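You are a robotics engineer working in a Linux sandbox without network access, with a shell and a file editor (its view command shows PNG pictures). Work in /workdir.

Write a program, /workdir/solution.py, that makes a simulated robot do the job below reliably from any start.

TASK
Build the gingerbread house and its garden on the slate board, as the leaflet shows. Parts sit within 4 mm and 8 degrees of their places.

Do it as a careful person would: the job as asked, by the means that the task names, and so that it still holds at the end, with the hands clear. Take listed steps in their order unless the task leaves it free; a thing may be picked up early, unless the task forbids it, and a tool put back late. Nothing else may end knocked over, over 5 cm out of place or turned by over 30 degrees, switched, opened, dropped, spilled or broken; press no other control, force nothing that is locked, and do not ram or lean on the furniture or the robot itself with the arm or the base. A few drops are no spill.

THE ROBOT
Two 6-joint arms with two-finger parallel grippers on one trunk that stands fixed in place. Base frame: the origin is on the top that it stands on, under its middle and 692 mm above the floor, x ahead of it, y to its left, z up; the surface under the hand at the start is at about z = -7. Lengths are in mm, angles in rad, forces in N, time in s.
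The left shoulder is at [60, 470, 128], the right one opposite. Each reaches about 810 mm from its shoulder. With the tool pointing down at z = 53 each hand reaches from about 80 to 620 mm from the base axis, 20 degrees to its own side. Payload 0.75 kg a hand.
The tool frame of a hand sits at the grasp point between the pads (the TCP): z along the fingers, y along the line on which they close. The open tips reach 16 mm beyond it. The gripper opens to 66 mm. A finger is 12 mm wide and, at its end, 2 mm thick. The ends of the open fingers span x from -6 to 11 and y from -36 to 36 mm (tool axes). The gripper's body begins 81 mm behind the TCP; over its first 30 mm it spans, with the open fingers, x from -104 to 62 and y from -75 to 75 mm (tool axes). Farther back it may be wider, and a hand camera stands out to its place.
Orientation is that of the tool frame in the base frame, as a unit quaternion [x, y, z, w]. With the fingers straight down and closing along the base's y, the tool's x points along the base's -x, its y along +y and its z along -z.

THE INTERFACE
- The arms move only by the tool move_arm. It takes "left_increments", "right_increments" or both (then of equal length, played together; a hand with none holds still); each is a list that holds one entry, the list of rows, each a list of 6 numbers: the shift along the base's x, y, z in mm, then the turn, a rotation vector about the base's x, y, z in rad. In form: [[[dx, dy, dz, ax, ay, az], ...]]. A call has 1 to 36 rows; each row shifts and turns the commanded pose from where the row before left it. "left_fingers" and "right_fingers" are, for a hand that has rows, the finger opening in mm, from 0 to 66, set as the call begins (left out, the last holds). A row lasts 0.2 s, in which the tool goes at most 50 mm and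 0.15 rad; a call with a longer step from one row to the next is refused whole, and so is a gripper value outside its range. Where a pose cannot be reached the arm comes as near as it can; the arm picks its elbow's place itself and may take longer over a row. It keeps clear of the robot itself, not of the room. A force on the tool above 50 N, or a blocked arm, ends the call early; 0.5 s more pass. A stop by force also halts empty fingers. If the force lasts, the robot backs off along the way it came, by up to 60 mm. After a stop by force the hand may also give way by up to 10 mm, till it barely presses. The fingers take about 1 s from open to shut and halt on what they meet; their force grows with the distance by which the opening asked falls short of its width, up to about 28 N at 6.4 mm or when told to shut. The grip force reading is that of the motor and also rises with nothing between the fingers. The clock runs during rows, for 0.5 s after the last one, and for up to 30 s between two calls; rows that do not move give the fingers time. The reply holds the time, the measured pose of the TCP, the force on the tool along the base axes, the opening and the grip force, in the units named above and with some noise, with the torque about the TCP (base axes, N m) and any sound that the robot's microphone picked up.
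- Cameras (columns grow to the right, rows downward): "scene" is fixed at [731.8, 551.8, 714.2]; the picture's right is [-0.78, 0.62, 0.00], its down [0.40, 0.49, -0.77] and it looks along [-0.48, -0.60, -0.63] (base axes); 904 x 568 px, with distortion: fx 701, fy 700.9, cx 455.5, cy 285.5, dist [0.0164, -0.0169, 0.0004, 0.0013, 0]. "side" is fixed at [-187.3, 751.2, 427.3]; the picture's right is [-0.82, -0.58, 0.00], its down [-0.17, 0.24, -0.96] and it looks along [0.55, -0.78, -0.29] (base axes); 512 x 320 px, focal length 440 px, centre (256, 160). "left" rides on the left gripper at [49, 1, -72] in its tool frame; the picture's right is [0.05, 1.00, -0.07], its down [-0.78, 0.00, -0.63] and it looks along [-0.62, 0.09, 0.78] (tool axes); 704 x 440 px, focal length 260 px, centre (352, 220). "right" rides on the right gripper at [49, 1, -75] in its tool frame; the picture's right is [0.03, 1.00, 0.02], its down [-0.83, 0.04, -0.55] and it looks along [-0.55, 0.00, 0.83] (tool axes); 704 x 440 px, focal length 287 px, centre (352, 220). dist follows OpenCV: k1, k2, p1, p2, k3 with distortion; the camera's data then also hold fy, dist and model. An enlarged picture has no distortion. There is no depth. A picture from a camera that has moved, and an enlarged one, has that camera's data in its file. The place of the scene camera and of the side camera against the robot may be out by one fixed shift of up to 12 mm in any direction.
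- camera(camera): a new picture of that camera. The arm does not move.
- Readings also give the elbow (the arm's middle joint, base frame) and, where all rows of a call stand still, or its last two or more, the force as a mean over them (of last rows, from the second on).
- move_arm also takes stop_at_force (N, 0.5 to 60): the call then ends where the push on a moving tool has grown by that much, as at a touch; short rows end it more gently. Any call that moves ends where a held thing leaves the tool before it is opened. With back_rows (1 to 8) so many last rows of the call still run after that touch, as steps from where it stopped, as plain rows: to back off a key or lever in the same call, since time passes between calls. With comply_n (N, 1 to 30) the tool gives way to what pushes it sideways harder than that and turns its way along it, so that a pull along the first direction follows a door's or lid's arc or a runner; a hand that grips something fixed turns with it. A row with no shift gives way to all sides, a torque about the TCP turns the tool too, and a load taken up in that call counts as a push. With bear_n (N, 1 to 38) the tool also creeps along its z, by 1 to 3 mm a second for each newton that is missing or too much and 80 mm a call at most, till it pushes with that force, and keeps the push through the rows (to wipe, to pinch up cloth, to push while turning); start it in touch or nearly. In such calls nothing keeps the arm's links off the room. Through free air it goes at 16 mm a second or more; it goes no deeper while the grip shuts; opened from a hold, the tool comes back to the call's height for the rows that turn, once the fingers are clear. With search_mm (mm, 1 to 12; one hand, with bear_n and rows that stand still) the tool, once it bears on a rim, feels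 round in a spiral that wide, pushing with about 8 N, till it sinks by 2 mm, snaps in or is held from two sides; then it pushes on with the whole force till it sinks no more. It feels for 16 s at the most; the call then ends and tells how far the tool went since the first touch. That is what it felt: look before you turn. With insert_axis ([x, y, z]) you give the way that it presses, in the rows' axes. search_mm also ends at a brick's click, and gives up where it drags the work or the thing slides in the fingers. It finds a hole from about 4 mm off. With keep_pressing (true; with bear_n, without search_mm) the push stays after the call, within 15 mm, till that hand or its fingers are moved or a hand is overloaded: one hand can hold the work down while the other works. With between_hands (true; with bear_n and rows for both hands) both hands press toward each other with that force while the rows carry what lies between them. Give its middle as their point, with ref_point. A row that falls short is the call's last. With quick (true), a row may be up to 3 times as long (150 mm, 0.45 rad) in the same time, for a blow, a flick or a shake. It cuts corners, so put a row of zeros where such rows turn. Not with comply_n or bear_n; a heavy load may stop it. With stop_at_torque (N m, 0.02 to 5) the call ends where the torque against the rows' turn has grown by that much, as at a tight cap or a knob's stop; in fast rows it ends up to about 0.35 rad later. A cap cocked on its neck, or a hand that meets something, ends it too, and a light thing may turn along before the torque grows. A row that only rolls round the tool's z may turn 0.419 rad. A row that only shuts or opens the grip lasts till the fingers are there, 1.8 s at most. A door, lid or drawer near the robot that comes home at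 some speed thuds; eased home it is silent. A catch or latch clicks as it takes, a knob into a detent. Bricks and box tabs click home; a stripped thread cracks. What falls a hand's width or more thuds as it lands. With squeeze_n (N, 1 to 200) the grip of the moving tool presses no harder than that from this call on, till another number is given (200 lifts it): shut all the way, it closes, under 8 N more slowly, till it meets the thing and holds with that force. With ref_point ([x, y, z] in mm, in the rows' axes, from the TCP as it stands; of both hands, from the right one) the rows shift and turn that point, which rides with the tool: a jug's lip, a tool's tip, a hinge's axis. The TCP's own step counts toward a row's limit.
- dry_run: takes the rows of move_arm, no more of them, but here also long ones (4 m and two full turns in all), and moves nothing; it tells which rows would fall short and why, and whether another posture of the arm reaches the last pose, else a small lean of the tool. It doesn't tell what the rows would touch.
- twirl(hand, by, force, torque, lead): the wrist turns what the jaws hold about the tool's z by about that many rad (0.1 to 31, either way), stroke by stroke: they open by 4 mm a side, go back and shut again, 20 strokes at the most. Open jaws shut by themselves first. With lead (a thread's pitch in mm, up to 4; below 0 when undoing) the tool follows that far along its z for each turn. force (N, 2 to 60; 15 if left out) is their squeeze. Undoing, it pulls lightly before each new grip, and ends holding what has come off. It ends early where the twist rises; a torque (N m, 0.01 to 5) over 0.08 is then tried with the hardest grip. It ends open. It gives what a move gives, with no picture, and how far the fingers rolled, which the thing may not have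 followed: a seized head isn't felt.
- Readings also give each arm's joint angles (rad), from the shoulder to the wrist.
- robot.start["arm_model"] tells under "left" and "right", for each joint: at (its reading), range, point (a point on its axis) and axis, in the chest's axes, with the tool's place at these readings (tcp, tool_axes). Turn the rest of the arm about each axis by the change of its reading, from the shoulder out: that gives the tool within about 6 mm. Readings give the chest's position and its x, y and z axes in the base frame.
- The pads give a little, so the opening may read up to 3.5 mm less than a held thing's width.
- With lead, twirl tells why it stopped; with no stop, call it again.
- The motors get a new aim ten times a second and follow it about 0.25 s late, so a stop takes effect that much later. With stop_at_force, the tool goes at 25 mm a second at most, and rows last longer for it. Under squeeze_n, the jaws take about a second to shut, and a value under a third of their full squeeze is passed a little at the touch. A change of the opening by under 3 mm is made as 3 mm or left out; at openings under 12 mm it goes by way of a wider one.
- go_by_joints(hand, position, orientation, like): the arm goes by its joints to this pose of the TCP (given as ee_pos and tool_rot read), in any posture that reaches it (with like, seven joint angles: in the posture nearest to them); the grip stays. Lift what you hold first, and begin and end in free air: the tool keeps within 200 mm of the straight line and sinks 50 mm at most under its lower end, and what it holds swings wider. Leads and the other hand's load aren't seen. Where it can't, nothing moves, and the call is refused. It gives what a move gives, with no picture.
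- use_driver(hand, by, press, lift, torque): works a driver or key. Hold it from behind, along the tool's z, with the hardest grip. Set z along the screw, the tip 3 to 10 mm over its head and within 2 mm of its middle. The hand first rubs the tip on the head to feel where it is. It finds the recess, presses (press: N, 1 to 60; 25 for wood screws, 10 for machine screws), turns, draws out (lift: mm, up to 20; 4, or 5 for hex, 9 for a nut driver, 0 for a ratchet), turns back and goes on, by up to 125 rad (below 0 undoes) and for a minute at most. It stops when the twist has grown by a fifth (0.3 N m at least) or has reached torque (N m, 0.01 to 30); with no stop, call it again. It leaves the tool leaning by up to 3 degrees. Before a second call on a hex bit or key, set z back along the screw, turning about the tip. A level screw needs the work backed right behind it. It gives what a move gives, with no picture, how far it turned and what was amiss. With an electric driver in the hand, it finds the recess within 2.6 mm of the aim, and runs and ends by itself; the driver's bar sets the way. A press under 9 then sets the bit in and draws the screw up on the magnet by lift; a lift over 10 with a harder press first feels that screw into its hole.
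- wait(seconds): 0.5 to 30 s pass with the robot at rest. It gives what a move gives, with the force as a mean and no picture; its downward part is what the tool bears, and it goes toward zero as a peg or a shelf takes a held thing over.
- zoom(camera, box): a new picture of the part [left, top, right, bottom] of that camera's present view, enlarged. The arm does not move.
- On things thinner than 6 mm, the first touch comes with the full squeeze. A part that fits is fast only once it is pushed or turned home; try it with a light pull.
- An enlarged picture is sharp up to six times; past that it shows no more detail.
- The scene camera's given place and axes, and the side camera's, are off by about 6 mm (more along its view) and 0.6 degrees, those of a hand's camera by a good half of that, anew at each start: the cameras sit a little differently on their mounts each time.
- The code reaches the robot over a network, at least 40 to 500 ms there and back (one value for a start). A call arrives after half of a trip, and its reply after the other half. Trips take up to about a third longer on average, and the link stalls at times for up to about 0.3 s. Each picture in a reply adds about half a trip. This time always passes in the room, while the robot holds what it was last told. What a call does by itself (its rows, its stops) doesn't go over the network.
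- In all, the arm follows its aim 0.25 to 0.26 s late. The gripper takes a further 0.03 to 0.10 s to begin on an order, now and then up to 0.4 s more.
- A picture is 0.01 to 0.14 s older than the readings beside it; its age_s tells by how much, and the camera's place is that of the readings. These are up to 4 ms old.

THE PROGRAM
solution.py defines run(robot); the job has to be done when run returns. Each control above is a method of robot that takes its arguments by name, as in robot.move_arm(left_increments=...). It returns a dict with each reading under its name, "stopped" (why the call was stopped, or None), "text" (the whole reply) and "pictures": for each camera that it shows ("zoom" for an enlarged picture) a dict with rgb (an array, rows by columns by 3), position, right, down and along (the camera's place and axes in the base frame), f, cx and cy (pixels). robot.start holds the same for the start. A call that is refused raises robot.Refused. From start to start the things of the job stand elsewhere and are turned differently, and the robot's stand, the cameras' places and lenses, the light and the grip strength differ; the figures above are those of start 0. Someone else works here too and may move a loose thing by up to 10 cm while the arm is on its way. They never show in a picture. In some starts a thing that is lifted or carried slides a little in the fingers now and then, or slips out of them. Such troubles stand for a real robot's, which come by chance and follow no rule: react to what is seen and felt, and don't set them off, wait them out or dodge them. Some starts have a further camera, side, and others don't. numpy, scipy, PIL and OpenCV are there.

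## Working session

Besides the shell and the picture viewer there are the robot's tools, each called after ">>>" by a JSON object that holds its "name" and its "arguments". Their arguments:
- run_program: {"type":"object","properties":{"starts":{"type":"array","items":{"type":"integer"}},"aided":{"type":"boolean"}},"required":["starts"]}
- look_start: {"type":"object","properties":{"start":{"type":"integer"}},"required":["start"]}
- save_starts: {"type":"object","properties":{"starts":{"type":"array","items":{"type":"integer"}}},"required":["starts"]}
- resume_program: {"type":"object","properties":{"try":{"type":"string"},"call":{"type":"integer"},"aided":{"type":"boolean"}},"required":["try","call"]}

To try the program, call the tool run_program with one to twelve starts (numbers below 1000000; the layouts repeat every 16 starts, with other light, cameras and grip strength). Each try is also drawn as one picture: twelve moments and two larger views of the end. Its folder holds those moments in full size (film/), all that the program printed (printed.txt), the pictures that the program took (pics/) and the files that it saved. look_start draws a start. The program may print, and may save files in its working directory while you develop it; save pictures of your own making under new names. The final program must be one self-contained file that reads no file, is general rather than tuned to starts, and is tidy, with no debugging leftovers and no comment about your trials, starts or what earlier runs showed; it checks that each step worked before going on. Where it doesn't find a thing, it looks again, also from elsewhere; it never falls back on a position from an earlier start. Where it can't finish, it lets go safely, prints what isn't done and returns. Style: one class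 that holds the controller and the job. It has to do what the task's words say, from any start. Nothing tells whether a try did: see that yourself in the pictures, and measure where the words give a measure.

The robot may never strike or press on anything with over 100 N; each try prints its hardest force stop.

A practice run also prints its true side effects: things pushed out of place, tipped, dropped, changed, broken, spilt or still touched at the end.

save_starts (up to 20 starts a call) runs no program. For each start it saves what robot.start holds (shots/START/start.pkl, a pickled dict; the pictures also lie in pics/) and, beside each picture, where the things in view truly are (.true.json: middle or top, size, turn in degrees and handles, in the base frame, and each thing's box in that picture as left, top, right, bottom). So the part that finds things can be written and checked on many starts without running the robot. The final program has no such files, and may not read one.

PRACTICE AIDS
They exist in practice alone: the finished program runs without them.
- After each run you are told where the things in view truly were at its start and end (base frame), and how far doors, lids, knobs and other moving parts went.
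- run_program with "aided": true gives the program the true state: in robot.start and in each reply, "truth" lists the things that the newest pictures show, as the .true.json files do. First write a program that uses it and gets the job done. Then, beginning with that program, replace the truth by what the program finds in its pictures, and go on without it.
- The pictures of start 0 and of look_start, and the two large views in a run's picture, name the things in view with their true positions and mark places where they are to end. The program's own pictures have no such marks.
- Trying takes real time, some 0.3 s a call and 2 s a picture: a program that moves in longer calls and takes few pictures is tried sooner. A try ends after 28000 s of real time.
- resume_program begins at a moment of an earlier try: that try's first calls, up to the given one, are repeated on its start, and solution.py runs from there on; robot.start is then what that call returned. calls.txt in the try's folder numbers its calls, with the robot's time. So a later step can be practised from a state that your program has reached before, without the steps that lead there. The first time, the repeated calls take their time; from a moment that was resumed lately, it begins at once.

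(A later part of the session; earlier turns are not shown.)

```bash
cd /workdir && cat src/60_find.py
```

```text
    # ----------------------------------------------------------------------------------------- finding

    def find_board(self, pictures):
        """Finds the board by its clips, and fits the arms' and cameras' errors to where they show."""
        clips = self.board.shape.clips
        matches = [match_clips(picture, clips, self.table + SLAB + 6) for picture in pictures]
        matches = [match for match in matches if match]
        groups = [[b for b in matches if abs(a.place - b.place) < 130 and abs(np.angle(a.factor / b.factor)) < 0.4]
                  for a in matches]
        matches = max(groups, key=lambda group: sum(len(match.found) for match in group), default=[])
        if sum(len(match.found) for match in matches) < 10:
            return False
        place, factor = np.mean([(match.place, match.factor) for match in matches], 0)
        self.put(self.board, shift((place.real, place.imag, self.table)) @ turn(2, np.angle(factor)), ON_TABLE)
        self.loosen(self.board.index, ON_TABLE[1])
        prior = self.state
        for tolerance in (100, 30, 10, 5, 3, 3):
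            tracks = []
            self.locate(pictures)
            for match in matches:
                picture = match.picture
                points = np.repeat(carry(self.model(self.board), clips[match.found]), 2, 0)
                axes = np.tile(picture.pose[:3, :2].T, (len(match.found), 1))
                track = Record(thing=self.board, picture=picture, points=points,
                               normals=unit(np.cross(axes, points - picture.pose[:3, 3])))
                self.linearise(track)
                track.offsets = dot(np.repeat(match.pixels, 2, 0) - track.pixels, track.across)
                track.weights = 0.25 / (1 + (track.offsets / tolerance) ** 2)
                tracks.append(track)
            self.state, covariance = self.correct(prior, tracks)
        self.covariance = covariance
        self.fuse_each([match.picture for match in matches], [self.board])
        self.locate(pictures)
        return True

    def find_camera(self, camera):
        """Works out how a fixed camera truly sits, from the known things in its view."""
        things = [thing for thing in self.things if thing.shape.stuff.any()]
        picture = self.snap(camera.name, self.outline_points(self.board), 110)
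        if picture:
            motion, _ = self.search(things, [picture], picture.pose, 3.5 * CAMERA_ERRORS * (0, 0, 1, 1, 1, 1), 5000)
            camera.mount = inverse(motion) @ picture.pose
            self.forget(camera.index, CAMERA_ERRORS * (0.2, 0.2, 1, 0.1, 0.1, 1))
            lever = np.cross(np.eye(3), carry(inverse(camera.mount), self.middle(self.board)))
            orbit = np.r_[-lever.T, np.eye(3)] * CAMERA_ERRORS[3]
            self.covariance[np.ix_(camera.index, camera.index)] += orbit @ orbit.T
            camera.sound = bool(self.fuse([picture], things)) and self.matches(things) > 150

    def find_again(self, thing, pictures):
        """Looks for a known thing, with all that it carries, near to where it was."""
        if not self.knows(thing):
            return False
        pose, views = self.pose(thing), self.best_views(pictures, thing, 6)
        motion, score = self.search([thing] + self.riders(thing), views, pose, 2 * ON_TABLE[1], 4000)
        if score > 0.4:
            self.put(thing, motion @ pose, ON_TABLE)
        return score > 0.4

    def fuse_each(self, pictures, things):
        """Fuses pictures that were taken at different stands of the arms."""
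        for picture in pictures:
            self.fuse([picture], things)
            for arm in self.arms:
                self.forget(arm.index[24:], JOINT_NOISE)

    def unhidden(self, picture):
        """A mask, eight times coarser than the picture, of where no arm is in the way."""
        if not hasattr(picture, "clear"):
            pixels, rays = pixel_rays(picture, 8)
            hidden = self.behind_robot(picture.pose[:3, 3], carry(picture.pose, 3000 * rays), picture.stands)
            picture.clear = ~ndimage.binary_dilation(hidden.reshape(pixels.shape[:2]))
        return picture.clear

    def level_map(self, pictures, images, cell, height):
        """The mean of the images over a level grid at this height, from those pictures that see it."""
        points, total, count = map_points(cell, self.table + height), 0.1, 0.4
        for picture, image in zip(pictures, images):
            pixels, depth = project(picture, points)
            seen = in_frame(picture, pixels, depth, 1) & pick(self.unhidden(picture), pixels / 8)
            total, count = total + seen * pick(image, pixels), count + seen
        return (total / count).astype(np.float32)

    def likely_poses(self, layers, cell, reach, turns, count):
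        """The level poses at which templates fit their maps best. Each layer is a map and a function that
        gives the signed distance of points (x, y) from the thing's section at that height."""
        span = np.arange(-(reach // cell), reach // cell + 1) * cell
        grid = np.stack(np.meshgrid(span, span, indexing="ij"), -1)
        scores = []
        for yaw in turns:
            score = 0
            for image, section in layers:
                distance = section(grid @ turn(2, yaw)[:2, :2])
                inside, around = distance <= 0, (distance > 3) & (distance < 18)
                kernel = inside / max(inside.sum(), 1) - 0.6 * around / around.sum()
                score = score + cv2.filter2D(image, -1, kernel.astype(np.float32), borderType=cv2.BORDER_CONSTANT)
            scores.append(score / len(layers))
        scores = np.array(scores)
        peaks = np.argwhere((scores == ndimage.maximum_filter(scores, (5, 9, 9), mode="wrap")) & (scores > 0.25))
        peaks = peaks[np.argsort(-scores[tuple(peaks.T)])[:count]]
        return [(scores[k, i, j], shift((*(MAP_LOW + (i * cell, j * cell)), self.table)) @ turn(2, turns[k]))
                for k, i, j in peaks]

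    def find_rack(self, rack, pictures):
        """Finds a rack as a brown oblong of its size; whatever stands in it moves with it."""
        section = oblong(rack.shape.high[:2] * self.scale)
        images = [cv2.morphologyEx(brownness(picture, 0.3), cv2.MORPH_CLOSE, np.ones((7, 7))) for picture in pictures]
        layers = [(self.level_map(pictures, images, 5, height * self.scale) ** 2, section) for height in (3, RACK_TOP)]
        before = self.pose(rack) if self.riders(rack) else None
        others = [self.middle(other) for other in self.racks if other is not rack and self.knows(other)]
        results = []
        for fit, pose in self.likely_poses(layers, 5, 175, np.arange(36) * np.pi / 36, 8):
            if any(length(pose[:3, 3] - other) < 110 for other in others) or len(results) == 3:
                continue
            if before is not None and pose[:3, 0] @ before[:3, 0] < 0:
                pose = pose @ turn(2, np.pi)
            self.put(rack, pose, ON_TABLE)
            motion, score = self.search([rack] + self.riders(rack), self.best_views(pictures, rack, 5), pose,
                                        (16, 16, 0, 0, 0, 0.1), 800)
            results.append((score + fit, score, motion @ pose))
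        _, score, pose = max(results, key=lambda result: result[0], default=(0, 0, before))
        if pose is not None:
            self.put(rack, pose, ON_TABLE)
        return score > 0.2

    def knows(self, thing):
        return among(thing, self.things)

    def best_views(self, pictures, thing, count):
        """Those of the pictures that show the most of the thing."""
        points = carry(self.model(thing), self.random.uniform(thing.shape.low, thing.shape.high, (60, 3)))

        def worth(picture):
            pixels, depth = project(picture, points)
            seen = in_frame(picture, pixels, depth) & pick(self.unhidden(picture), pixels / 8)
            return (seen * np.minimum(picture.f / np.maximum(depth, 50), 1.5)).mean()
        return [picture for picture in sorted(pictures, key=worth, reverse=True)[:count] if worth(picture) > 0.1]

    def read_rack(self, rack, parts, pictures):
        """Works out which of the parts stands in which slot of the rack, and where along it. Gives the
        lead of that reading over the next best one."""
        slots = [self.pose(rack) @ self.sized(shift((0, y, RACK_FLOOR))) for y in rack.shape.slots]
        kinds = sorted({part.kind for part in parts})
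        standing_in = {}
        for _ in range(3):
            scores, poses = np.zeros((len(slots), len(parts))), {}
            for (i, base), kind in itertools.product(enumerate(slots), kinds):
                things, self.trial.shape = self.things, self.shapes[kind]
                self.things = [thing for thing in things if thing is not standing_in.get(i)
                               and (standing_in or thing.on is not rack)]
                self.put(self.trial, base, IN_SLOT)
                tracks = [track for picture in pictures for track in self.outlines(picture, [self.trial], 400)]
                self.things = things
                offsets = np.arange(-30, 30.1, 0.75)
                tries = base @ shift(np.outer(offsets, X))
                fits = self.outline_scores(tracks, tries @ inverse(base), 1.3) - 0.25 * np.abs(offsets)
                poses[i, kind] = tries[fits.argmax()]
                scores[i, [part.kind == kind for part in parts]] = fits.max() - 0.35 * sum(len(t.cues) for t in tracks)
            rows, columns = linear_sum_assignment(-scores)
            settled = all(i in standing_in and standing_in[i].kind == parts[j].kind for i, j in zip(rows, columns))
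            standing_in = {i: parts[j] for i, j in zip(rows, columns)}
            for i, part in standing_in.items():
                self.put(part, poses[i, part.kind], IN_SLOT, on=rack)
            if settled:
                break
        return min(scores[i, j] + scores[k, m] - scores[i, m] - scores[k, j] for (i, j), (k, m)
                   in itertools.combinations(zip(rows, columns), 2) if parts[j].kind != parts[m].kind)

    def find_candy(self, pictures):
        """Finds the candy stick as a strip of red and white stripes."""
        candy, section = self.candy, oblong(np.array([62, 5]) * self.scale)
        images = [stripiness(picture) for picture in pictures]
        results = []
        for lift in (0, 8, 18, 28):
            layer = self.level_map(pictures, images, 4, lift + CANDY_RADIUS), section
            for fit, pose in self.likely_poses([layer], 4, 88, np.arange(36) * np.pi / 36, 1):
                propped = self.gap_around(candy, pose) < 0
                if propped or not lift:
                    results.append((fit, shift(lift * Z) @ pose, PROPPED if propped else LYING))
        if not results:
            return False
        _, pose, play = max(results, key=lambda result: result[0])
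        pivot = candy.shape.middle * self.scale
        self.put(candy, pose, play, pivot=pivot)
        views = self.best_views(pictures, candy, 6)
        motion, score = self.search([candy], views, pose @ shift(pivot), play[1])
        self.put(candy, motion @ pose, play, pivot=pivot)
        self.fuse_each(views, [candy])
        return score > 0.3

    def gap_around(self, part, pose):
        """How far the part at this pose would keep from the other known things."""
        centres = carry(pose, part.shape.rim[:, :3] * self.scale)
        return min((self.distances(thing, centres) - part.shape.rim[:, 3]).min()
                   for thing in self.things if thing is not part)

    def known_mask(self, picture):
        """The pixels that known things take up."""
        mask = np.zeros(picture.size[::-1], np.uint8)
        for thing in self.things:
            pixels, depth = project(picture, carry(self.model(thing), thing.shape.edges[:, 0]))
            if (depth > 30).any():
                cv2.fillConvexPoly(mask, cv2.convexHull(pixels[depth > 30].astype(np.int32)), 1)
        return cv2.dilate(mask, np.ones((9, 9))) > 0

    def evolve(self, rate, tries, spread):
        """The row that rates best, and its rating, after the best of these rows have been varied ever less."""
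        for share in np.geomspace(1, 0.15, 14):
            scores = np.concatenate([rate(some) for some in np.array_split(tries, len(tries) // 4000 + 1)])
            best = tries[np.argsort(-scores)[:int(100 * share ** 2) + 8]]
            tries = np.r_[best, np.repeat(best, 25, 0) + self.random.normal(size=(25 * len(best), 6)) * spread * share]
        return best[0], scores.max()

    def stray_ginger(self, picture):
        """Two images, three times coarser than the picture: how surely it shows gingerbread where no known part
        does (below 0: how surely it doesn't), and the depth of the known things."""
        pixels, rays = pixel_rays(picture, 3)
        behind, stuff = self.first_hits(picture.pose[:3, 3], carry(picture.pose, rays))
        warmth = tones(balanced(picture) * 200 - 8)[..., 0]
        warmth = pick(cv2.morphologyEx(warmth, cv2.MORPH_CLOSE, np.ones((7, 7))), pixels).ravel()
        clear = pick(self.unhidden(picture), pixels / 8).ravel()
        wooden = np.percentile(np.r_[warmth[clear & (stuff == WOOD)], np.ones(30)], 20)
        stray = np.clip(1.5 * (warmth - wooden - 1), -1, 1) * clear * (stuff != GINGER) / (1 + (stuff == WOOD))
        return stray.reshape(pixels.shape[:2]), (1 + behind / length(rays)).reshape(pixels.shape[:2])

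    def resting_poses(self, part, pictures):
        """For each of several tilts, the pose near to where the biscuit was lost in which it accounts for the
        most stray gingerbread."""
        shape, middle, images = part.shape, part.shape.middle * self.scale, list(map(self.stray_ginger, pictures))
        spots = np.mgrid[-1:1:9j, 0:1, -1:1:9j].reshape(3, -1).T * 0.47 * (shape.high - shape.low) + shape.middle
        spots = spots[shape_distance(shape, spots) < 0] * self.scale

        def poses_of(tries):
            poses = turn(2, tries[:, 3]) @ turn(0, tries[:, 4]) @ turn(1, tries[:, 5]) @ shift(-middle)
            lowest = carry(poses, shape.rim[:, :3] * self.scale)[..., 2].min(1) - THICK / 2
            return shift(np.c_[tries[:, :2], self.table + np.abs(tries[:, 2]) - lowest]) @ poses

        def rate(tries):
            poses, scores = poses_of(tries), 0
            for picture, (stray, known) in zip(pictures, images):
                pixels, depth = project(picture, carry(poses, spots))
                seen = in_frame(picture, pixels, depth) & (depth < pick(known, pixels / 3))
                facing = np.abs(dot(unit(carry(poses, middle) - picture.pose[:3, 3]), poses[:, :3, 1]))
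                scores = scores + (seen * pick(stray, pixels / 3)).mean(1) * (facing + 0.1)
            return scores

        (x, y, _), heading = carry(part.trace, middle), np.arctan2(part.trace[1, 0], part.trace[0, 0])
        for tilt in np.radians((-90, -55, -30, 0, 30, 55, 90)):
            tries = self.random.laplace((x, y, 0, heading, tilt, 0), (40, 40, 0, 0.5 * abs(tilt), 0, 0), (6000, 6))
            tries[:, 2] = self.random.choice((0, SLAB, RACK_TOP), len(tries)) * self.scale
            yield poses_of(self.evolve(rate, tries, (8, 8, 4, 0.2, 0.02, 0.05))[0][None])[0]

    def find_fallen(self, part, pictures):
        """Finds a lost biscuit wherever it has come to stand, lean or lie."""
        middle, results = part.shape.middle * self.scale, []
        for pose in list(self.resting_poses(part, pictures)):
            for _ in range(2):
                self.put(part, pose, FALLEN, pivot=middle)
                motion, score = self.search([part], pictures, pose @ shift(middle), FALLEN[1])
                pose = motion @ pose
            shown = sum(len(track.cues) for picture in pictures for track in self.outlines(picture, [part]))
            results.append(((score - 0.25) * shown, pose, score))
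        self.put(part, max(results, key=lambda result: result[0])[1], FALLEN, pivot=middle)
        self.fuse(pictures, [part])
        return [r[0]/100 for r in results]

    def find_leaflet(self, pictures):
        """Finds the leaflet on its stand by its grid of dark prints: its place, turn, lean and size."""
        self.remove(self.leaflet)
        around = np.array([(0, 0, 0), (-50, 0, -22), (50, 0, -22), (-48, 0, 24), (0, 0, -42)])
        spots = (np.array(PRINTS)[:, None] + around).reshape(-1, 3)
        shades = [cv2.GaussianBlur(np.float32(picture.tones[..., 1]), (0, 0), 3.5) for picture in pictures]
        for picture, shade in zip(pictures, shades):
            shade[self.known_mask(picture)] = np.nan

        def rate(tries):
            poses = shift(tries[:, :3]) @ turn(2, tries[:, 3]) @ turn(0, -tries[:, 4])
            points, scores = carry(poses, spots * tries[:, 5, None, None]), np.zeros(len(tries))
            for picture, shade in zip(pictures, shades):
                near = np.flatnonzero(in_frame(picture, *project(picture, points[:, ::3 * len(around)])).any(1))
                pixels, depth = project(picture, points[near].reshape(-1, len(PRINTS), len(around), 3))
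                seen = (in_frame(picture, pixels, depth) & pick(self.unhidden(picture), pixels / 8)).all(-1)
                light = pick(shade, pixels)
                darker = (light[..., 1:].min(-1) + light[..., 1:].mean(-1)) / 2 - light[..., 0]
                scores[near] += np.nansum(seen * np.clip(np.tanh(darker) - 0.2, -0.3, 1), 1)
            return scores

        tries = self.random.uniform((300, -600, self.table, -2.5, 0.4, 0.93),
                                    (760, 600, self.table, -0.65, 0.4, 1.1), (60000, 6))
        best, score = self.evolve(rate, tries, (18, 18, 0, 0.08, 0.05, 0.04))
        if score > 6:
            self.leaflet.shape = leaflet_shape(best[4], best[5] / self.scale)
            self.put(self.leaflet, shift(best[:3]) @ turn(2, best[3]), ON_TABLE)

    def find_rest(self, pictures):
        """Finds the small wooden rest that came with the candy stick."""
        self.remove(self.rest)
        section = oblong(self.rest.shape.high[:2] * self.scale - 2)
        images = [brownness(picture, 0.3) * ~self.known_mask(picture) for picture in pictures]
        low = self.level_map(pictures, images, 4, 8) - self.level_map(pictures, images, 4, 70)
        for fit, pose in self.likely_poses([(low, section)], 4, 68, np.arange(24) * np.pi / 24, 1):
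            if fit > 0.42:
                self.put(self.rest, pose, ON_TABLE)

    def map_room(self, pictures):
        """Maps whatever else stands on the table: that is where the ground is neither bare nor under a known
        thing. The wary map takes all of it to be tall; the lean one leaves out what the cameras see through."""
        ground = map_points(ROOM_CELL, self.table)
        heights = (np.arange(60) + 0.5) * ROOM_CELL
        cells = (ground[:, :, None] + np.outer(heights[heights < TALLEST], Z)).astype(np.float32)
        apart = np.full(ground.shape[:2], np.inf)
        for thing in self.things:
            local = carry(inverse(self.model(thing)), ground + Z * (self.middle(thing)[2] - self.table))
            apart = np.minimum(apart, np.maximum(thing.shape.low - local, local - thing.shape.high).max(-1))
        plain, empty = np.zeros((2,) + cells.shape[:3])
        for picture in pictures:
            patches, known = bare_patches(picture), self.known_mask(picture)
            pixels, depth = project(picture, ground[(apart > 12) & (apart < 36)])
            beside_things = pick(patches, pixels[in_frame(picture, pixels, depth)])
            of_table = np.bincount(beside_things, minlength=patches.max() + 1) > 25
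            pixels, depth = project(picture, cells)
            seen = in_frame(picture, pixels, depth, 1) & pick(self.unhidden(picture), pixels / 8)
            plain += seen * pick(np.where(known, 0.3, np.where(patches > 0, 1, -0.4)), pixels)
            empty += seen * pick(np.where(known, 0.5, np.where(of_table[patches] & (patches > 0), 1, -0.25)), pixels)
        plates = (ground[..., 0] < 180) & (np.abs(ground[..., 1]) > 325)
        post = length(ground[..., :2] - (-7, 0)) < 56
        unknown = (apart > 14) & ~ndimage.binary_dilation(plates | post, iterations=4)
        footing = ndimage.binary_opening((plain[..., :3].mean(-1) < 0) & unknown, np.ones((3, 3)))
        footing = ndimage.binary_dilation(footing, iterations=2) & unknown
        filled = ndimage.binary_opening(footing[..., None] & (empty < 0.2), np.ones((2, 2, 2)))
        joined = ndimage.binary_dilation(filled, iterations=2)
        rooted = ndimage.binary_propagation(filled & (cells[..., 2] < 40), mask=joined)
        pole = length(ground[..., None, :2] - np.outer(10 - 0.266 * heights, X[:2])) < 22
        self.rooms = []
        for skyline in (footing * TALLEST, ((filled & rooted) * (cells[..., 2] - self.table)).max(-1), 0):
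            skyline = skyline + 10.0 * plates + 105.0 * post
            skyline[:, [0, -1]] = TALLEST
            distances = ndimage.distance_transform_edt((heights > skyline[..., None]) & ~pole)
            self.rooms.append((distances.astype(np.float32) - 0.5) * ROOM_CELL)
        self.room = self.rooms[0]
```

```bash
cd /workdir && cat src/50_see.py src/30_image.py
```

```text
    # ------------------------------------------------------------------------------------------ seeing

    def snap(self, name, points=None, rim=25):
        """A picture from a camera, enlarged onto the points if any are given; None if it can't see them."""
        camera = self.cameras[name]
        pose = self.lens_pose(camera)
        low, high = np.zeros(2), camera.size
        if points is not None:
            pixels, depth = project(Record(pose=pose, f=camera.f, centre=camera.centre), points)
            if not in_frame(camera, pixels, depth).any():
                return None
            half = np.maximum(np.ptp(pixels, axis=0) / 2 + rim * camera.f / max(depth.mean(), 50), camera.size / 12)
            half = camera.size * min((half / camera.size).max(), 0.5)
            middle = np.clip((pixels.min(0) + pixels.max(0)) / 2, half, camera.size - half)
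            low, high = middle - half, middle + half
        data = self.robot.zoom(camera=name, box=[int(round(v)) for v in (*low, *high)])["pictures"]["zoom"]
        return self.develop(camera, data)

    def develop(self, camera, data):
        rgb = cv2.GaussianBlur(np.asarray(data["rgb"], np.float32), (0, 0), 0.7)
        return Record(camera=camera, rgb=rgb, tones=np.float16(tones(rgb)), f=data["f"],
                      centre=np.array([data["cx"], data["cy"]]) - 0.5, size=np.array(rgb.shape[1::-1]),
                      q=camera.arm.q if camera.arm else None, stands=self.stands(), pose=self.lens_pose(camera))

    def locate(self, pictures):
        """Brings the poses from which the pictures were taken up to date with the state."""
        for picture in pictures:
            picture.pose = self.lens_pose(picture.camera, picture.q)

    def stands(self):
        return [(arm, arm.q, arm.gap) for arm in self.arms]

    def behind_robot(self, eye, points, stands):
        """Which of the points the arms hide from the eye."""
        hidden = np.zeros(len(points), bool)
        for arm, q, gap in stands:
            back = inverse(self.links(arm, q))
            eyes, ends = carry(back, eye), carry(back, points)
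            own = length(eyes[5]) < 110
            for link, planes in LINK_SOLIDS[:5] if own else LINK_SOLIDS:
                hidden |= crosses(planes, eyes[link], ends[link], 5)
            for side, planes in FINGER_SOLIDS:
                aside = Y * side * gap / 2
                hidden |= crosses(planes, eyes[5] - aside, ends[5] - aside, 1.2 if own else 2.5)
        return hidden

    def first_hits(self, eye, points):
        """How far behind each point the eye's ray meets a thing (below 0: before it), and its stuff."""
        first, stuff = np.full(len(points), np.inf), np.full(len(points), TABLE)
        for thing in self.things:
            back = inverse(self.model(thing))
            at, met = shape_hits(thing.shape, carry(back, eye), (points - eye) @ back[:3, :3].T)
            first, stuff = np.minimum(at, first), np.where(at < first, met, stuff)
        return (first - 1) * length(points - eye), stuff

    def edge_points(self, thing, eye, samples):
        """Where these samples of the thing's edges show from the eye, and their normals across the view.
        A normal leads out of the thing, or at a crease away from the face that looks upwards."""
        model = self.model(thing)
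        point, along, first, second = np.moveaxis(thing.shape.edges[samples] @ model[:3, :3].T / self.scale, 1, 0)
        point = point * self.scale + model[:3, 3]
        view = unit(point - eye)
        crease = dot(first, view) * dot(second, view) > 0
        outward = np.where(crease[:, None], np.sign(first - second)[:, 2:] * (second - first), first + second)
        normal = unit(np.cross(along, view))
        normal *= np.sign(dot(normal, outward))[:, None]
        corner = (first + second) / (1 + dot(first, second))[:, None]
        bulge = np.where(crease[:, None], unit(corner), normal) - corner
        return point + thing.shape.bevel[samples, None] * self.scale * bulge, normal

    def outlines(self, picture, things, most=140):
        """For each of the things, the samples of its edges that should stand out in the picture."""
        eye, drafts = picture.pose[:3, 3], []
        for thing in things:
            model = self.model(thing)
            point, along, first, second = np.moveaxis(thing.shape.edges, 1, 0)
            view, up = unit(point - carry(inverse(model), eye)), unit(model[2, :3])
            shown = np.array([dot(first, view), dot(second, view)])
            rise = np.array([first @ up, second @ up])
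            lit = ((rise > 0.6) & (shown < -0.25)).any(0) & np.isin(thing.shape.stuff, (GINGER, WOOD))
            crease = lit & (shown < -0.2).all(0) & (rise.min(0) < 0.3)
            pixels, depth = project(picture, carry(model, point))
            samples = np.flatnonzero(((shown[0] * shown[1] < 0) | crease) & (np.abs(dot(along, view)) < 0.95)
                                     & in_frame(picture, pixels, depth) & (depth < 2.2 * picture.f))
            limit = most * (2 + 3 * (len(thing.shape.solids) > 1))
            if len(samples) > limit:
                samples = samples[np.linspace(0, len(samples) - 1, limit).astype(int)]
            if len(samples):
                drafts.append((thing, samples, crease[samples], lit[samples], *self.edge_points(thing, eye, samples)))
        if not drafts:
            return []
        beside = np.concatenate([point + 1.2 * normal * ~crease[:, None] for _, _, crease, _, point, normal in drafts])
        gaps, stuffs = self.first_hits(eye, beside)
        gaps[self.behind_robot(eye, beside, picture.stands)] = -np.inf
        cuts, found = np.cumsum([len(draft[1]) for draft in drafts])[:-1], []
        for draft, gap, behind in zip(drafts, np.split(gaps, cuts), np.split(stuffs, cuts)):
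            thing, samples, crease, lit, point, normal = draft
            stuff = thing.shape.stuff[samples]
            step = crease | (lit & (behind == stuff) & (gap > 3))
            cues = np.where(step, LIT, CUES[stuff, behind])
            kept = (cues != NO_CUE) & (gap > np.where(stuff == CLIP, 2, -2))
            if kept.sum() >= 4:
                found.append(Record(thing=thing, picture=picture, samples=samples[kept], cues=cues[kept],
                                    points=point[kept], normals=normal[kept]))
        return found

    def linearise(self, track):
        """Works out how the track's points move across their normals, in pixels, as the state changes."""
        picture = track.picture
        track.pixels, depth = project(picture, track.points)
        flat = (track.normals @ picture.pose[:3, :3])[:, :2]
        track.across, track.grain = unit(flat), picture.f / depth
        gain = track.normals * (track.grain / length(flat))[:, None]
        track.rows = np.c_[gain, np.cross(track.points, gain), dot(gain, track.points)]
        track.motion = self.thing_motion(track.thing) - self.lens_motion(picture)
        track.state = self.state

    def fuse(self, pictures, things):
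        """Fits the state to the things' outlines in the pictures. Each thing is left with the count of its
        edge samples that should show and the share that did; things that don't match are left out."""
        self.locate(pictures)
        tracks = [track for picture in pictures for track in self.outlines(picture, things)]
        prior = self.state
        for thing in things:
            thing.shown, thing.matched = 0, 0.0
        while tracks:
            covariance = self.settle_tracks(pictures, tracks)
            for thing in things:
                hits = [track.hits for track in tracks if track.thing is thing]
                if hits:
                    thing.shown, thing.matched = sum(map(len, hits)), np.concatenate(hits).mean()
            for picture in pictures:
                hits = [track.hits for track in tracks if track.picture is picture]
                picture.matched = np.concatenate([[0]] + hits).mean()
            sound = [track for track in tracks if track.picture.camera.arm or track.picture.matched > 0.55]
            if len(sound) == len(tracks):
                sound = [track for track in tracks if track.thing.matched > 0.4]
            if len(sound) == len(tracks):
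                self.covariance = covariance
                break
            tracks, self.state = sound, prior
        self.locate(pictures)
        return tracks

    def settle_tracks(self, pictures, tracks):
        """Draws the outlines onto the edges near them, with an ever narrower reach."""
        prior = self.state
        for breadths in np.geomspace(1.3, 0.06, 9).reshape(3, 3):
            self.locate(pictures)
            for track in tracks:
                self.gather_edges(track, breadths[0])
            for breadth in breadths:
                for track in tracks:
                    self.weigh_edges(track, breadth)
                self.state, covariance = self.correct(prior, tracks)
        return covariance

    def gather_edges(self, track, breadth):
        """Collects the picture's edges near the track, as far out as the doubt about its place calls for."""
        track.points, track.normals = self.edge_points(track.thing, track.picture.pose[:3, 3], track.samples)
        self.linearise(track)
        doubt = track.motion @ self.covariance @ track.motion.T
        track.doubt = np.minimum(np.sqrt(np.abs(dot(track.rows @ doubt, track.rows))), 16)
        track.noise = np.hypot(0.45, 0.15 * track.grain)
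        reach = (2.2 * breadth * track.doubt + 3 * track.noise).max() + 1
        track.where, track.fit = edge_candidates(track.picture, track.pixels, track.across, track.cues, reach)

    def weigh_edges(self, track, breadth):
        """Lets those edges vote, by their nearness, for the offset of each of the track's points."""
        width = np.hypot(1.5 * track.noise, breadth * track.doubt)
        expected = track.rows @ (track.motion @ (self.state - track.state))
        votes = track.fit * np.exp(-0.5 * ((track.where - expected[:, None]) / width[:, None]) ** 2)
        total = votes.sum(1)
        track.offsets, track.hits = dot(votes, track.where) / (total + 1e-12), total > 0.12
        track.weights = total / (total + 0.15) * (1.5 / width) ** 2 / (1 + len(total) / 40)

    def outline_scores(self, tracks, motions, width):
        """For each rigid motion of the tracks' outlines, the summed contrast across them."""
        total = np.zeros(len(motions))
        for track in tracks:
            picture = track.picture
            reach = np.maximum(width, 1.3 * length(track.points - picture.pose[:3, 3]) / picture.f)[:, None]
            lens = np.c_[np.eye(3)[:, :2] * picture.f, np.r_[picture.centre, 1]] @ inverse(picture.pose)[:3]
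            views = (lens @ motions).astype(np.float32).reshape(-1, 4)
            pixels = []
            for points in (track.points - reach * track.normals, track.points + reach * track.normals):
                seen = (views @ np.c_[points, np.ones(len(points))].T.astype(np.float32)).reshape(len(motions), 3, -1)
                pixels.append(np.moveaxis(seen[:, :2] / np.maximum(seen[:, 2:], 1), 1, -1))
            total += contrast(picture, *pixels, track.cues).sum(1)
        return total

    def search(self, things, pictures, frame, spread, count=1200):
        """The rigid motion of the things, within about this spread along and about the frame's axes, that
        lays their outlines best on the pictures; and the mean contrast there."""
        tracks = [track for picture in pictures for track in self.outlines(picture, things, 25 + 60 // len(things))]
        if not tracks:
            return np.eye(4), 0.0
        tries = self.random.uniform(-1, 1, (count, 6))
        tries *= np.abs(tries) * spread
        tries[0] = 0
        for width, share in ((3.0, 0.15), (2.2, 0.08), (1.5, 0.04), (1.0, 0.02), (0.7, 0)):
            scores = self.outline_scores(tracks, frame @ twist(tries) @ inverse(frame), width)
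            best = tries[np.argsort(-scores)[:10]]
            tries = np.r_[best, np.repeat(best, 18, 0) + self.random.normal(size=(180, 6)) * spread * share]
        return frame @ twist(best[0]) @ inverse(frame), scores.max() / sum(len(track.cues) for track in tracks)

# ------------------------------------------------------------------------------------------- pictures

WARMER, COOLER, BRIGHTER, DARKER, UNLIKE, LIT, NO_CUE = range(7)  # how the inside of an outline stands out
CUES = np.full((6, 6), NO_CUE)  # by the stuff inside and the stuff behind
CUES[GINGER, [TABLE, WOOD, CLIP, SLATE]] = CUES[WOOD, [TABLE, CLIP, SLATE]] = WARMER
CUES[CLIP, GINGER], CUES[CLIP, SLATE], CUES[SLATE, TABLE], CUES[SUGAR, :SUGAR] = COOLER, BRIGHTER, DARKER, UNLIKE


def camera_pose(data):
    pose = shift(data["position"])
    pose[:3, :3] = Rotation.from_matrix(np.array([data["right"], data["down"], data["along"]]).T).as_matrix()
    return pose


def tones(rgb):
    """The warmth, lightness and redness of colours, each in units of a clear contrast."""
    red, green, blue = np.moveaxis(np.log(rgb + 8), -1, 0)
    lightness = np.log(rgb[..., 0] + rgb[..., 1] + rgb[..., 2] + 45)
    return np.stack([(red - blue) / 0.9 + (red - green) / 0.22, lightness / 0.45, (red + blue - 2 * green) / 0.4], -1)


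def project(picture, points):
    """The pixels and the depths of points in the base frame."""
    local = carry(inverse(picture.pose), points)
    return local[..., :2] / np.maximum(local[..., 2:], 1) * picture.f + picture.centre, local[..., 2]


def pixel_rays(picture, stride):
    """A grid of pixels over the picture, and a list of their rays in the camera's frame."""
    pixels = np.stack(np.meshgrid(*(np.arange(0, n + stride, stride) for n in picture.size)), -1)
    return pixels, np.insert((pixels - picture.centre) / picture.f, 2, 1, axis=-1).reshape(-1, 3)


def in_frame(picture, pixels, depth, rim=5):
    return (depth > 15) & (pixels >= rim).all(-1) & (pixels < picture.size - 1 - rim).all(-1)


def pick(image, pixels):
    """The image's values at the nearest pixels."""
    columns = np.clip(pixels[..., 0] + 0.5, 0, image.shape[1] - 1).astype(np.int32)
    rows = np.clip(pixels[..., 1] + 0.5, 0, image.shape[0] - 1).astype(np.int32)
    return image[rows, columns]


def edge_candidates(picture, pixels, normals, cues, reach):
    """Looks along each normal for edges: their offsets in pixels, and how well each fits the cue."""
    offsets = np.arange(-np.ceil(reach) - 3, np.ceil(reach) + 3.1, 0.5)
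    profile = 0
    for aside in (-1.5, 0, 1.5):
        at = (pixels + aside * normals[:, ::-1] * (-1, 1))[:, None] + offsets[:, None] * normals[:, None]
        profile = profile + cv2.remap(picture.rgb, at.astype(np.float32), None, cv2.INTER_LINEAR,
                                      borderMode=cv2.BORDER_REPLICATE) / 3
    slope = length(profile[:, 7:-3] - profile[:, 3:-7])
    before, here, after = slope[:, :-2], slope[:, 1:-1], slope[:, 2:]
    peak = (here > before) & (here >= after)
    where = offsets[6:-6] + 0.25 * peak * (before - after) / np.minimum(before - 2 * here + after, -1e-6)
    shades = tones(profile)
    warm, lit, red = np.moveaxis(shades[:, 2:-10] - shades[:, 10:-2], -1, 0)
    sugar = np.maximum(red, lit)
    fit = np.choose(cues[:, None], [warm, -warm, lit + np.minimum(warm + 1.5, 0), -lit, sugar, 2 * lit])
    return where, np.clip(fit, 0, 1) ** 2 * peak * np.clip(here / 9, 0, 1)


def contrast(picture, inner, outer, cues):
    """How well the colours at pairs of pixels inside and outside an outline fit its cues, up to 1."""
    warm, lit, red = np.moveaxis(np.float32(pick(picture.tones, inner)) - pick(picture.tones, outer), -1, 0)
    fit = warm * np.array([1, -1, 0, 0, 0, 0])[cues] + lit * np.array([0, 0, 1, -1, 0, 1.3])[cues]
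    if (cues == UNLIKE).any():
        fit = np.where(cues == UNLIKE, np.maximum(red, lit), fit)
    return np.clip(fit, -0.3, 1)


def balanced(picture):
    """The picture's colours as multiples of the pale table top's."""
    few = picture.rgb[::6, ::6].reshape(-1, 3)
    darkest = few.min(1)
    return (picture.rgb + 8) / (np.median(few[darkest > 0.6 * np.percentile(darkest, 92)], axis=0) + 8)


def brownness(picture, least):
    """From 0 to 1: how surely each pixel is brown by at least that much."""
    red, green, blue = np.moveaxis(np.log(balanced(picture)), -1, 0)
    return np.clip(np.minimum((red - blue - least) / 0.15 + 0.5, (green - blue) / 0.1), 0, 1) * (red > green)


def stripiness(picture):
    """From 0 to 1: how surely each pixel lies among red stripes with white ones between them."""
    red, green, blue = np.moveaxis(np.log(balanced(picture)), -1, 0)
    is_red = ((red - green > 0.3) & (green - blue < 0.8 * (red - green)) & (red > -0.9)).astype(np.uint8)
    between = cv2.morphologyEx(is_red, cv2.MORPH_CLOSE, np.ones((19, 19))) > is_red
    is_white = between & (np.minimum(green, blue) > -0.5)
    shares = [cv2.GaussianBlur(mask.astype(np.float32), (0, 0), 3) for mask in (is_red, is_white)]
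    return np.clip(np.minimum(*shares) / 0.1, 0, 1)


def bare_patches(picture):
    """Labels the wide, smooth patches that have about the table's colour; all else gets 0."""
    colour = np.log(cv2.GaussianBlur(balanced(picture), (0, 0), 0.7))
    red, green, blue = np.moveaxis(colour, -1, 0)
    slope = np.hypot(cv2.Sobel(colour, -1, 1, 0), cv2.Sobel(colour, -1, 0, 1)).max(-1) / 8
    slack = 0.07 + 0.25 * np.maximum(-green, 0)
    plain = (np.abs(red - green) < slack) & (np.abs(blue - green) < slack) & (green > -0.9) & (green < 0.4)
    plain = cv2.erode((plain & (slope < 0.028)).astype(np.uint8), np.ones((5, 5)))
    _, labels, stats, _ = cv2.connectedComponentsWithStats(plain, connectivity=4)
    return ndimage.maximum_filter(labels * (stats[labels, cv2.CC_STAT_AREA] > 2500), 7)


MAP_LOW, MAP_HIGH = np.array([-60.0, -640.0]), np.array([760.0, 640.0])  # the part of the table that is searched


def map_points(cell, z):
    """A level grid of points over the table, indexed by x and y."""
    xs, ys = (np.arange(low, high, cell) for low, high in zip(MAP_LOW, MAP_HIGH))
    return np.stack(np.broadcast_arrays(xs[:, None], ys[None], z), -1)


def oblong(half):
    """The function that gives the signed distance of points (x, y) from an oblong with these half sides."""
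    return lambda points: (np.abs(points) - half).max(-1)


def match_clips(picture, clips, height):
    """Finds the pattern of the board's white clips. Gives the indices of those seen, their pixels, and
    the board's place and turn as complex numbers; or None."""
    cell = 2.0
    pixels, depth = project(picture, map_points(cell, height))
    seen = in_frame(picture, pixels, depth, 1)
    pale = np.log(cv2.remap(picture.rgb.min(-1), pixels.astype(np.float32), None, cv2.INTER_LINEAR) + 10)
    pale[~seen] = pale.max()
    ground = cv2.morphologyEx(pale, cv2.MORPH_OPEN, np.ones((15, 15)))
    slate = (ground < np.percentile(pale[seen], 80) - 0.6) & (pick(brownness(picture, 0.4), pixels) < 0.5)
    _, _, stats, middles = cv2.connectedComponentsWithStats(((pale - ground > 0.75) & seen).astype(np.uint8))
    middles = middles[(stats[:, 4] > 25) & (stats[:, 2:4].max(1) < 22) & (stats[:, 2:4].min(1) > 5)]
    middles = middles[pick(cv2.blur(slate.astype(np.float32), (25, 25)), middles) > 0.6][:60]
    if len(middles) < 6:
        return None
    blobs = (middles[:, ::-1] * cell + MAP_LOW) @ (1, 1j)
    model = clips[:, :2] @ (1, 1j)
    a, b = np.nonzero(np.triu(np.abs(model[:, None] - model) > 70))
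    c, d = np.nonzero(np.abs(blobs[:, None] - blobs) > 50)
    factors = (blobs[d] - blobs[c])[:, None] / (model[b] - model[a])
    i, j = np.nonzero(np.abs(np.log(np.abs(factors))) < 0.22)
    if not len(i):
        return None
    factors, places = factors[i, j], blobs[c[i]] - factors[i, j] * model[a[j]]
    misses = np.min([np.abs(places[:, None] + factors[:, None] * model - blob) for blob in blobs], 0)
    best = np.argmax(np.exp(-0.5 * (misses / 6) ** 2).sum(1))
    found = np.flatnonzero(misses[best] < 11)
    if len(found) < 7:
        return None
    nearest = blobs[np.abs((places[best] + factors[best] * model[found])[:, None] - blobs).argmin(1)]
    spots = project(picture, np.c_[nearest.real, nearest.imag, np.full(len(found), height)])[0]
    return Record(picture=picture, found=found, pixels=spots, place=places[best], factor=factors[best])
```

```bash
cd /workdir && cat dev/dbg.py dev/solution_dev.py dev/probe_slip.py; cat tmp/ed.py
```

```text
"""logging wrapper for practice runs"""
import os,sys,time,pickle,traceback,copy,gzip; sys.path[:0]=['/workdir/dev','/workdir/tmp']
from off import *
def gs(b,g):
    p=carry(g,PAD)/b.scale; return '%d,%d/%d%s'%(round(p[0]),round(p[2]),round(np.degrees(np.arctan2(-g[0,2],-g[2,2]))),'' if g[1,1]>0 else 'f')
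def sd(v): return np.r_[v[:3],np.degrees(v[3:])]
def ix(x,xs): return next((i for i,y in enumerate(xs) if y is x),None)
def allthings(b): return b.parts+b.racks+[b.board,b.leaflet,b.rest,b.trial]
def enc(b,x):
    if isinstance(x,Record):
        for tag,xs in (('arm',b.arms),('thing',allthings(b)),('place',b.places)):
            if ix(x,xs) is not None: return ('@',tag,ix(x,xs))
        return ('@','rec',{k:enc(b,v) for k,v in vars(x).items()})
    return list(x) if isinstance(x,dict) else x
def dec(b,x):
    if isinstance(x,tuple) and len(x)==3 and isinstance(x[0],str) and x[0]=='@':
        return Record(**{k:dec(b,v) for k,v in x[2].items()}) if x[1]=='rec' else dict(arm=b.arms,thing=allthings(b),place=b.places)[x[1]][x[2]]
    return x
class Spy:
    def __init__(s,r): s.r=r; s.start=r.start; s.Refused=r.Refused; s.n=0; s.last=r.start; s.truth=[]
    def __getattr__(s,k):
        def f(**a):
            s.n+=1; out=getattr(s.r,k)(**a)
            if 't' in out: s.last=out
            if k=='zoom': s.truth+=[t for t in out.get('truth',[]) if t not in s.truth]
            return out
        return f
def event(name):
    def f(s,*a,**k):
        top=s.depth==0; s.depth+=1
        if top: e=dict(n=s.robot.n,name=name,args=[enc(s,x) for x in a if not isinstance(x,list) or name=='look'],kw={j:enc(s,x) for j,x in k.items()},arms=[(m.q,m.gap) for m in s.arms]); s.shots={}; s.robot.truth=[]
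        try: return getattr(Builder,name)(s,*a,**k)
        finally:
            s.depth-=1
            if top:
                if name=='look': e.update(shots=s.shots,truth=s.robot.truth,poses={ix(t,allthings(s)):s.model(t) for t in s.things})
                pickle.dump(e,s.ev); s.ev.flush()
    return f
class Logged(Builder):
    depth=1; shots={}
    for k in('look','note_held','note_placed','loosen','forget','remove','put','find_board','find_rack','find_again','read_rack','find_candy','find_leaflet','find_camera','fuse_each'): vars()[k]=event(k)
class Dev(Logged):
    def __init__(s,robot):
        s.f=open('log.txt','w'); s.ev=open('events.pkl','wb'); s.moves=[]; s.t0=time.time(); super().__init__(Spy(robot)); s.depth=0
    def say(s,*a): print('%4d %5.0f %4.0f'%(s.robot.n,s.robot.last['t'],time.process_time()),*a,file=s.f,flush=True)
    def __getstate__(s):
        d={k:v for k,v in s.__dict__.items() if k not in('f','ev','robot','moves','quiet')}
        if s.rooms:
            if getattr(s,'saved',None) is not s.rooms: s.saved=s.rooms; s.roomfile=os.path.abspath('rooms%d.npy'%s.robot.n); np.save(s.roomfile,s.rooms)
            d.update(saved=None,rooms=s.roomfile,room=ix(s.room,s.rooms))
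        return d
    def dump(s,tag,extra=None): pickle.dump((s,extra),gzip.open('st_%04d_%s.gz'%(s.robot.n,tag),'wb',1))
    def rows_for(s,arm,way):
        arm.dbg=dict(q0=arm.q,goal=way[-1],effort0=arm.effort,lead=arm.lead.copy()); return super().rows_for(arm,way)
    def play(s,moves,*t,**o):
        try: super().play(moves,*t,**o)
        except RuntimeError: s.say('HALT',s.robot.last['text'][:300].split('\nt:')[0]); raise
        finally:
            who=sys._getframe(1).f_code.co_name
            if s.robot.last.get('sound'): s.say('SOUND',s.robot.last['sound'])
            for a in s.arms:
                now=(a.held,a.gap,s.robot.last.get(a.name+'_grip_force',0)); was=getattr(a,'was',now); a.was=now
                if a.held and was[0] is a.held and (abs(was[1]-now[1])>.35 or abs(was[2]-now[2])>2.5): s.say('GRIP',a.held.kind,who,was[1:],now[1:],'z %.0f'%(s.pose(a.held)[2,3]-s.table))
            for a,rows in moves:
                s.moves.append(dict(getattr(a,'dbg',{}),n=s.robot.n,who=who,arm=a.name,q=a.q,cmd=solve_joints(inverse(a.shoulder)@a.command),effort=a.effort,touch=t,rows=len(rows),F=s.robot.last[a.name+'_ft_force'],held=a.held and a.held.kind,opts=o))
                if who!='steer': s.say(' ',who,a.name,len(rows),'gap',a.gap,*(['q',np.array2string(a.q,precision=2)] if len(rows)>1 else []))
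    def steer(s,arm,tool,*a,**k):
        d=step_between(s.tool(arm),tool); r=super().steer(arm,tool,*a,**k)
        s.say('   ',sys._getframe(1).f_code.co_name,arm.name[0],d[:3],'left',sd(r),'P %.1f'%s.pressure(arm)); return r
    def snap(s,*a,**k):
        p=super().snap(*a,**k)
        if p: p.n=s.shots[a[0]]=s.robot.n
        return p
    def fuse(s,pics,things):
        before={id(t):s.middle(t) for t in things}; tr=super().fuse(pics,things)
        if s.quiet is not None: s.quiet.append((pics,things))
        elif sys._getframe(1).f_code.co_name!='fuse_each': s.report(pics,things,before)
        return tr
    def report(s,pics,things,before):
        s.say('    fuse',' '.join(p.camera.name[:2]+'%d'%(100*getattr(p,'matched',0)) for p in pics),'|',' '.join('%s%s:%d/%.2f/%.1f'%(t.kind[:2],'*' if t.arm else '',t.shown,t.matched,length(s.middle(t)-before[id(t)])) for t in sorted(things,key=lambda t:not t.arm) if t.shown))
        for p in pics: cv2.imwrite('v%04d%s.jpg'%(p.n,p.camera.name[0]),draw(s,p,things,k=1056/p.size[0]),[1,80])
    def read_rack(s,rack,parts,pics):
        r=super().read_rack(rack,parts,pics); s.say('read_rack',rack.kind,int(r),[p.kind[:2] for p in sorted(parts,key=lambda p:p.seat[1,3])]); return r
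    def carry_out(s,p):
        G=s.grips(p.part.shape).poses
        if os.path.exists('/workdir/dev/SMOKE') and len(s.open_places())<14: raise KeyError('smoke ok')
        s.say('PLAN',p.part.kind,'->',p.place.kind[:5],'%.1f'%p.cost,'room',ix(s.room,s.rooms),*[a.name[0]+gs(s,G[g]) for a,g in p.chain],'end %.0f %.0f'%(p.end[2,3],np.degrees(np.arccos(p.end[2,2])))); s.dump('plan')
        super().carry_out(p)
        s.say('DONE',p.part.kind,sd(step_between(np.eye(4),inverse(s.site(p.place))@s.pose(p.part))),'misfit %.2f'%s.misfit(p.part,s.site(p.place)))
    def overview(s):
        P=super().overview(); s.dump('overview',[(p.camera.name,p.n,[(q,g) for _,q,g in p.stands]) for p in P]); return P
    def inspect(s,p,pl):
        s.say('INSPECT',p.kind,pl.kind,s.knows(p) and '%.2f'%s.misfit(p,s.site(pl))); super().inspect(p,pl); s.say('INSPECTED',p.place and sd(step_between(np.eye(4),inverse(s.site(p.place))@s.pose(p))),p.astray)
    def find_leaflet(s,P):
        import sol
        f=sol.leaflet_shape
        def g(lean,size): s.leaflet.fit=np.array([0,0,0,0,lean,size*s.scale]); return f(lean,size)
        sol.leaflet_shape=g
        try: super().find_leaflet(P)
        finally: sol.leaflet_shape=f
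    def survey(s):
        super().survey(); s.say('SURVEY leaflet',s.knows(s.leaflet) and s.leaflet.fit[4:]*(57.3,100),'rest',s.knows(s.rest),'candy',s.knows(s.candy) and s.middle(s.candy),{k:c.sound for k,c in s.cameras.items() if not c.arm})
    def look(s,*a):
        seats=[(t,t.seat,s.pose(t)) for t in s.things]; s.quiet=[]; P=super().look(*a); pics,things=s.quiet[-1]; s.quiet=None
        for t,seat,pose in seats:
            if t.seat is not seat: s.say('JUMP',t.kind,'*'*bool(t.arm),sd(step_between(np.eye(4),inverse(pose@shift(t.pivot))@s.pose(t)@shift(t.pivot))))
        for p in pics: p.pose=s.lens_pose(p.camera,p.q)
        s.report(pics,things,{id(t):carry(pose,t.shape.middle*s.scale) for t,_,pose in seats}); return P
    quiet=None
def run(robot,cls=Dev,most=7):
    import sol
    b=cls(robot); count=[0]
    def told(text):
        b.say('TOLD',text); print(b.robot.n,text[:90])
        if text.startswith('Trouble'):
            b.dump('trouble'); count[0]+=1
            if count[0]>=most: raise KeyError('too many troubles')
    sol.print=told
    try: b.build(); b.finish()
    except Exception as e: b.say(traceback.format_exc()); print(repr(e)[:100])
    finally:
        pickle.dump(b.moves,open('moves.pkl','wb')); b.dump('end'); print('real %.0f cpu %.0f open %d'%(time.time()-b.t0,time.process_time(),len(b.open_places())))
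def load(f):
    b,x=pickle.load(gzip.open(f)); b.__class__=Builder; b.extra=x
    if isinstance(b.rooms,str): b.rooms=list(np.load(b.rooms)); b.room=b.rooms[b.room]
    return b
def state(run,n):
    return load([x for x in sorted(glob.glob(f'/workdir/runs/{run}/st_*.gz')) if int(x.split('st_')[-1][:4])<=n][-1])
def moves(run): return pickle.load(open(f'/workdir/runs/{run}/moves.pkl','rb'))
def events(run):
    f=open(f'/workdir/runs/{run}/events.pkl','rb')
    try:
        while 1: yield pickle.load(f)
    except EOFError: pass
def zoomfiles(run):
    z=[int(l.split()[0]) for l in open(f'/workdir/runs/{run}/calls.txt') if l.split()[-1]=='zoom']
    return dict(zip(z,sorted(glob.glob(f'/workdir/runs/{run}/pics/*zoom.png'),key=lambda f:int(os.path.basename(f).split('_')[0]))))
def resurvey(run,n=0):
    """state right after an overview (the first at or after call n), ready for b.survey()"""
    f=[x for x in sorted(glob.glob(f'/workdir/runs/{run}/st_*overview.gz')) if int(x.split('st_')[-1][:4])>=n][0]
    b=load(f); Zf=zoomfiles(run); P=[]
    for name,k,st in b.extra:
        for a,(a.q,a.gap) in zip(b.arms,st): pass
        P.append(b.develop(b.cameras[name],u.load(Zf[k])))
    more=iter([j for j in Zf if j>k]); b.snap=lambda name,*a: b.develop(b.cameras[name],u.load(Zf[next(more)]))
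    b.overview=lambda:list(P); b.study_rack=lambda r:None; return b,P
def runs(args): return [os.path.basename(r) for a in args for r in sorted(glob.glob(f'/workdir/runs/{a}*'))]
def fresh(b):
    """gives a loaded state the shapes of the present source"""
    new=kit_shapes()
    for t in allthings(b):
        if t is not b.leaflet: t.shape=new[t.kind]
        t.missed=getattr(t,"missed",False)
    b.shapes=new; b.reviewed=getattr(b,"reviewed",False); return b
def resumed(robot):
    """the state that was dumped at the call from which this run is resumed"""
    t=robot.start['t']; q=np.abs(np.delete(robot.start['left_joint angles'],2))
    for r in sorted(glob.glob('/workdir/runs/0*/log.txt'))[::-1]:
        for n in {int(l.split()[0]) for l in open(r) if l[:4].strip().isdigit() and ('PLAN' in l or 'TOLD' in l) and abs(float(l.split()[1])-t)<15}:
            b=state(r.split('/')[-2],n)
            if np.abs(np.abs(b.arms[0].q)-q).max()<.004:
                fresh(b); b.__class__=Dev; b.robot=Spy(robot); b.f=open('log.txt','w'); b.ev=open('events.pkl','wb'); b.moves=[]; b.t0=time.time(); b.depth=0
                b.say('RESUMED',r,n); return b
import sys; sys.path.insert(0,'/workdir/dev')
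import dbg
def run(robot): dbg.run(robot)
import sys; sys.path.insert(0,'/workdir/dev')
from dbg import *
import dbg
def build(s):
    s.survey()
    rng=np.random.default_rng(int(os.getcwd().split('start')[-1])); fallen=[]; k=0
    for place in s.places[:-1]:
        cand=[p for p in s.parts if p.kind==place.kind and s.knows(p) and not getattr(p,'skip',0)]
        part=cand[rng.integers(len(cand))]; part.skip=1; rack=part.on; y=part.seat[1,3]
        near=min([abs(y-fy) for r,fy in fallen if r is rack],default=999)
        if near<100: continue
        last=not any(abs(p.seat[1,3]-y)>0 and min([abs(p.seat[1,3]-fy) for r,fy in fallen if r is rack],default=999)>=100 for p in s.riders(rack) if not getattr(p,'skip',0))
        try:
            costs=np.array([s.pick_costs(a,part)+s.grips(part.shape).costs for a in s.arms]); i,g=np.unravel_index(costs.argmin(),costs.shape); arm=s.arms[i]
            s.say('PLAN',part.kind); s.grasp(arm,part,s.grips(part.shape).poses[g])
            if last or rng.random()<.45:
                sg=rng.choice((-1,1)); M=s.pose(part); s.steer(arm,M@twist((rng.uniform(-8,8),sg*rng.uniform(-9,9),8,sg*rng.uniform(.12,.25),rng.uniform(-.15,.15),rng.uniform(-.15,.15)))@inverse(M)@s.tool(arm))
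                part.trace=s.middle(part); s.set_fingers(arm,30); s.remove(part); s.steer(arm,s.tool(arm)@shift(-30*Z))
                pts=corners((-70,-70,0),(70,70,60))+np.r_[part.trace[:2],s.table]; P=[]
                for j in range(4):
                    s.travel(arm,*s.viewpoint(arm,pts,Z,[],P)); s.set_fingers(arm,WIDE); P+=s.look([arm.name]+[k for k,c in s.cameras.items() if not c.arm and j==3],pts)
                s.say('FALLEN',part.kind,ix(part,s.parts),[p.n for p in P]); s.dump('fallen',(ix(part,s.parts),[(p.camera.name,p.n,[(q,g) for _,q,g in p.stands]) for p in P])); fallen.append((rack,y))
            else:
                a=s.tool(arm); spot=s.bare_spots(part); spot=[p for p in spot if min(length(p[:3,3]-s.middle(r)) for r in s.racks)>230]
                goals=[s.joints_for(arm,shift((p[:3,3]-a[:3,3])*(1,1,0))@a) for p in spot+[s.pose(s.board)]]
                goals=[q for q in goals if joint_room(q)>.03 and s.clearance(arm,q[None],alone=True)[0]>12][:4]
                s.travel(arm,*goals); s.set_fingers(arm,18); s.remove(part)
        except (RuntimeError,IndexError) as e:
            s.say('ERR',e)
            for a in s.arms:
                if a.held: s.set_fingers(a,18); s.remove(a.held)
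            s.back_off()
    s.overview(); s.say('PLAN end'); s.dump('plan'); raise KeyError('done')
def run(robot):
    Dev.build=build; dbg.run(robot)
def sub(f,a,b):
    f='/workdir/'+f; s=open(f).read(); assert s.count(a)>=1,(f,a[:80]); open(f,'w').write(s.replace(a,b,1))
def method(f,name,new):
    """replace (or delete) a whole def"""
    import re
    f='/workdir/'+f; s=open(f).read(); m=re.search(r'^( *)def '+name+r'\(',s,re.M); assert m,name
    ind=len(m.group(1)); e=re.compile(r'\n+ {0,%d}[^ \n]'%ind).search(s,m.end()); end=e.start() if e else len(s.rstrip('\n'))
    open(f,'w').write(s[:m.start()]+new.strip('\n')+s[end:] if new else s[:m.start()].rstrip('\n')+s[end:])
```

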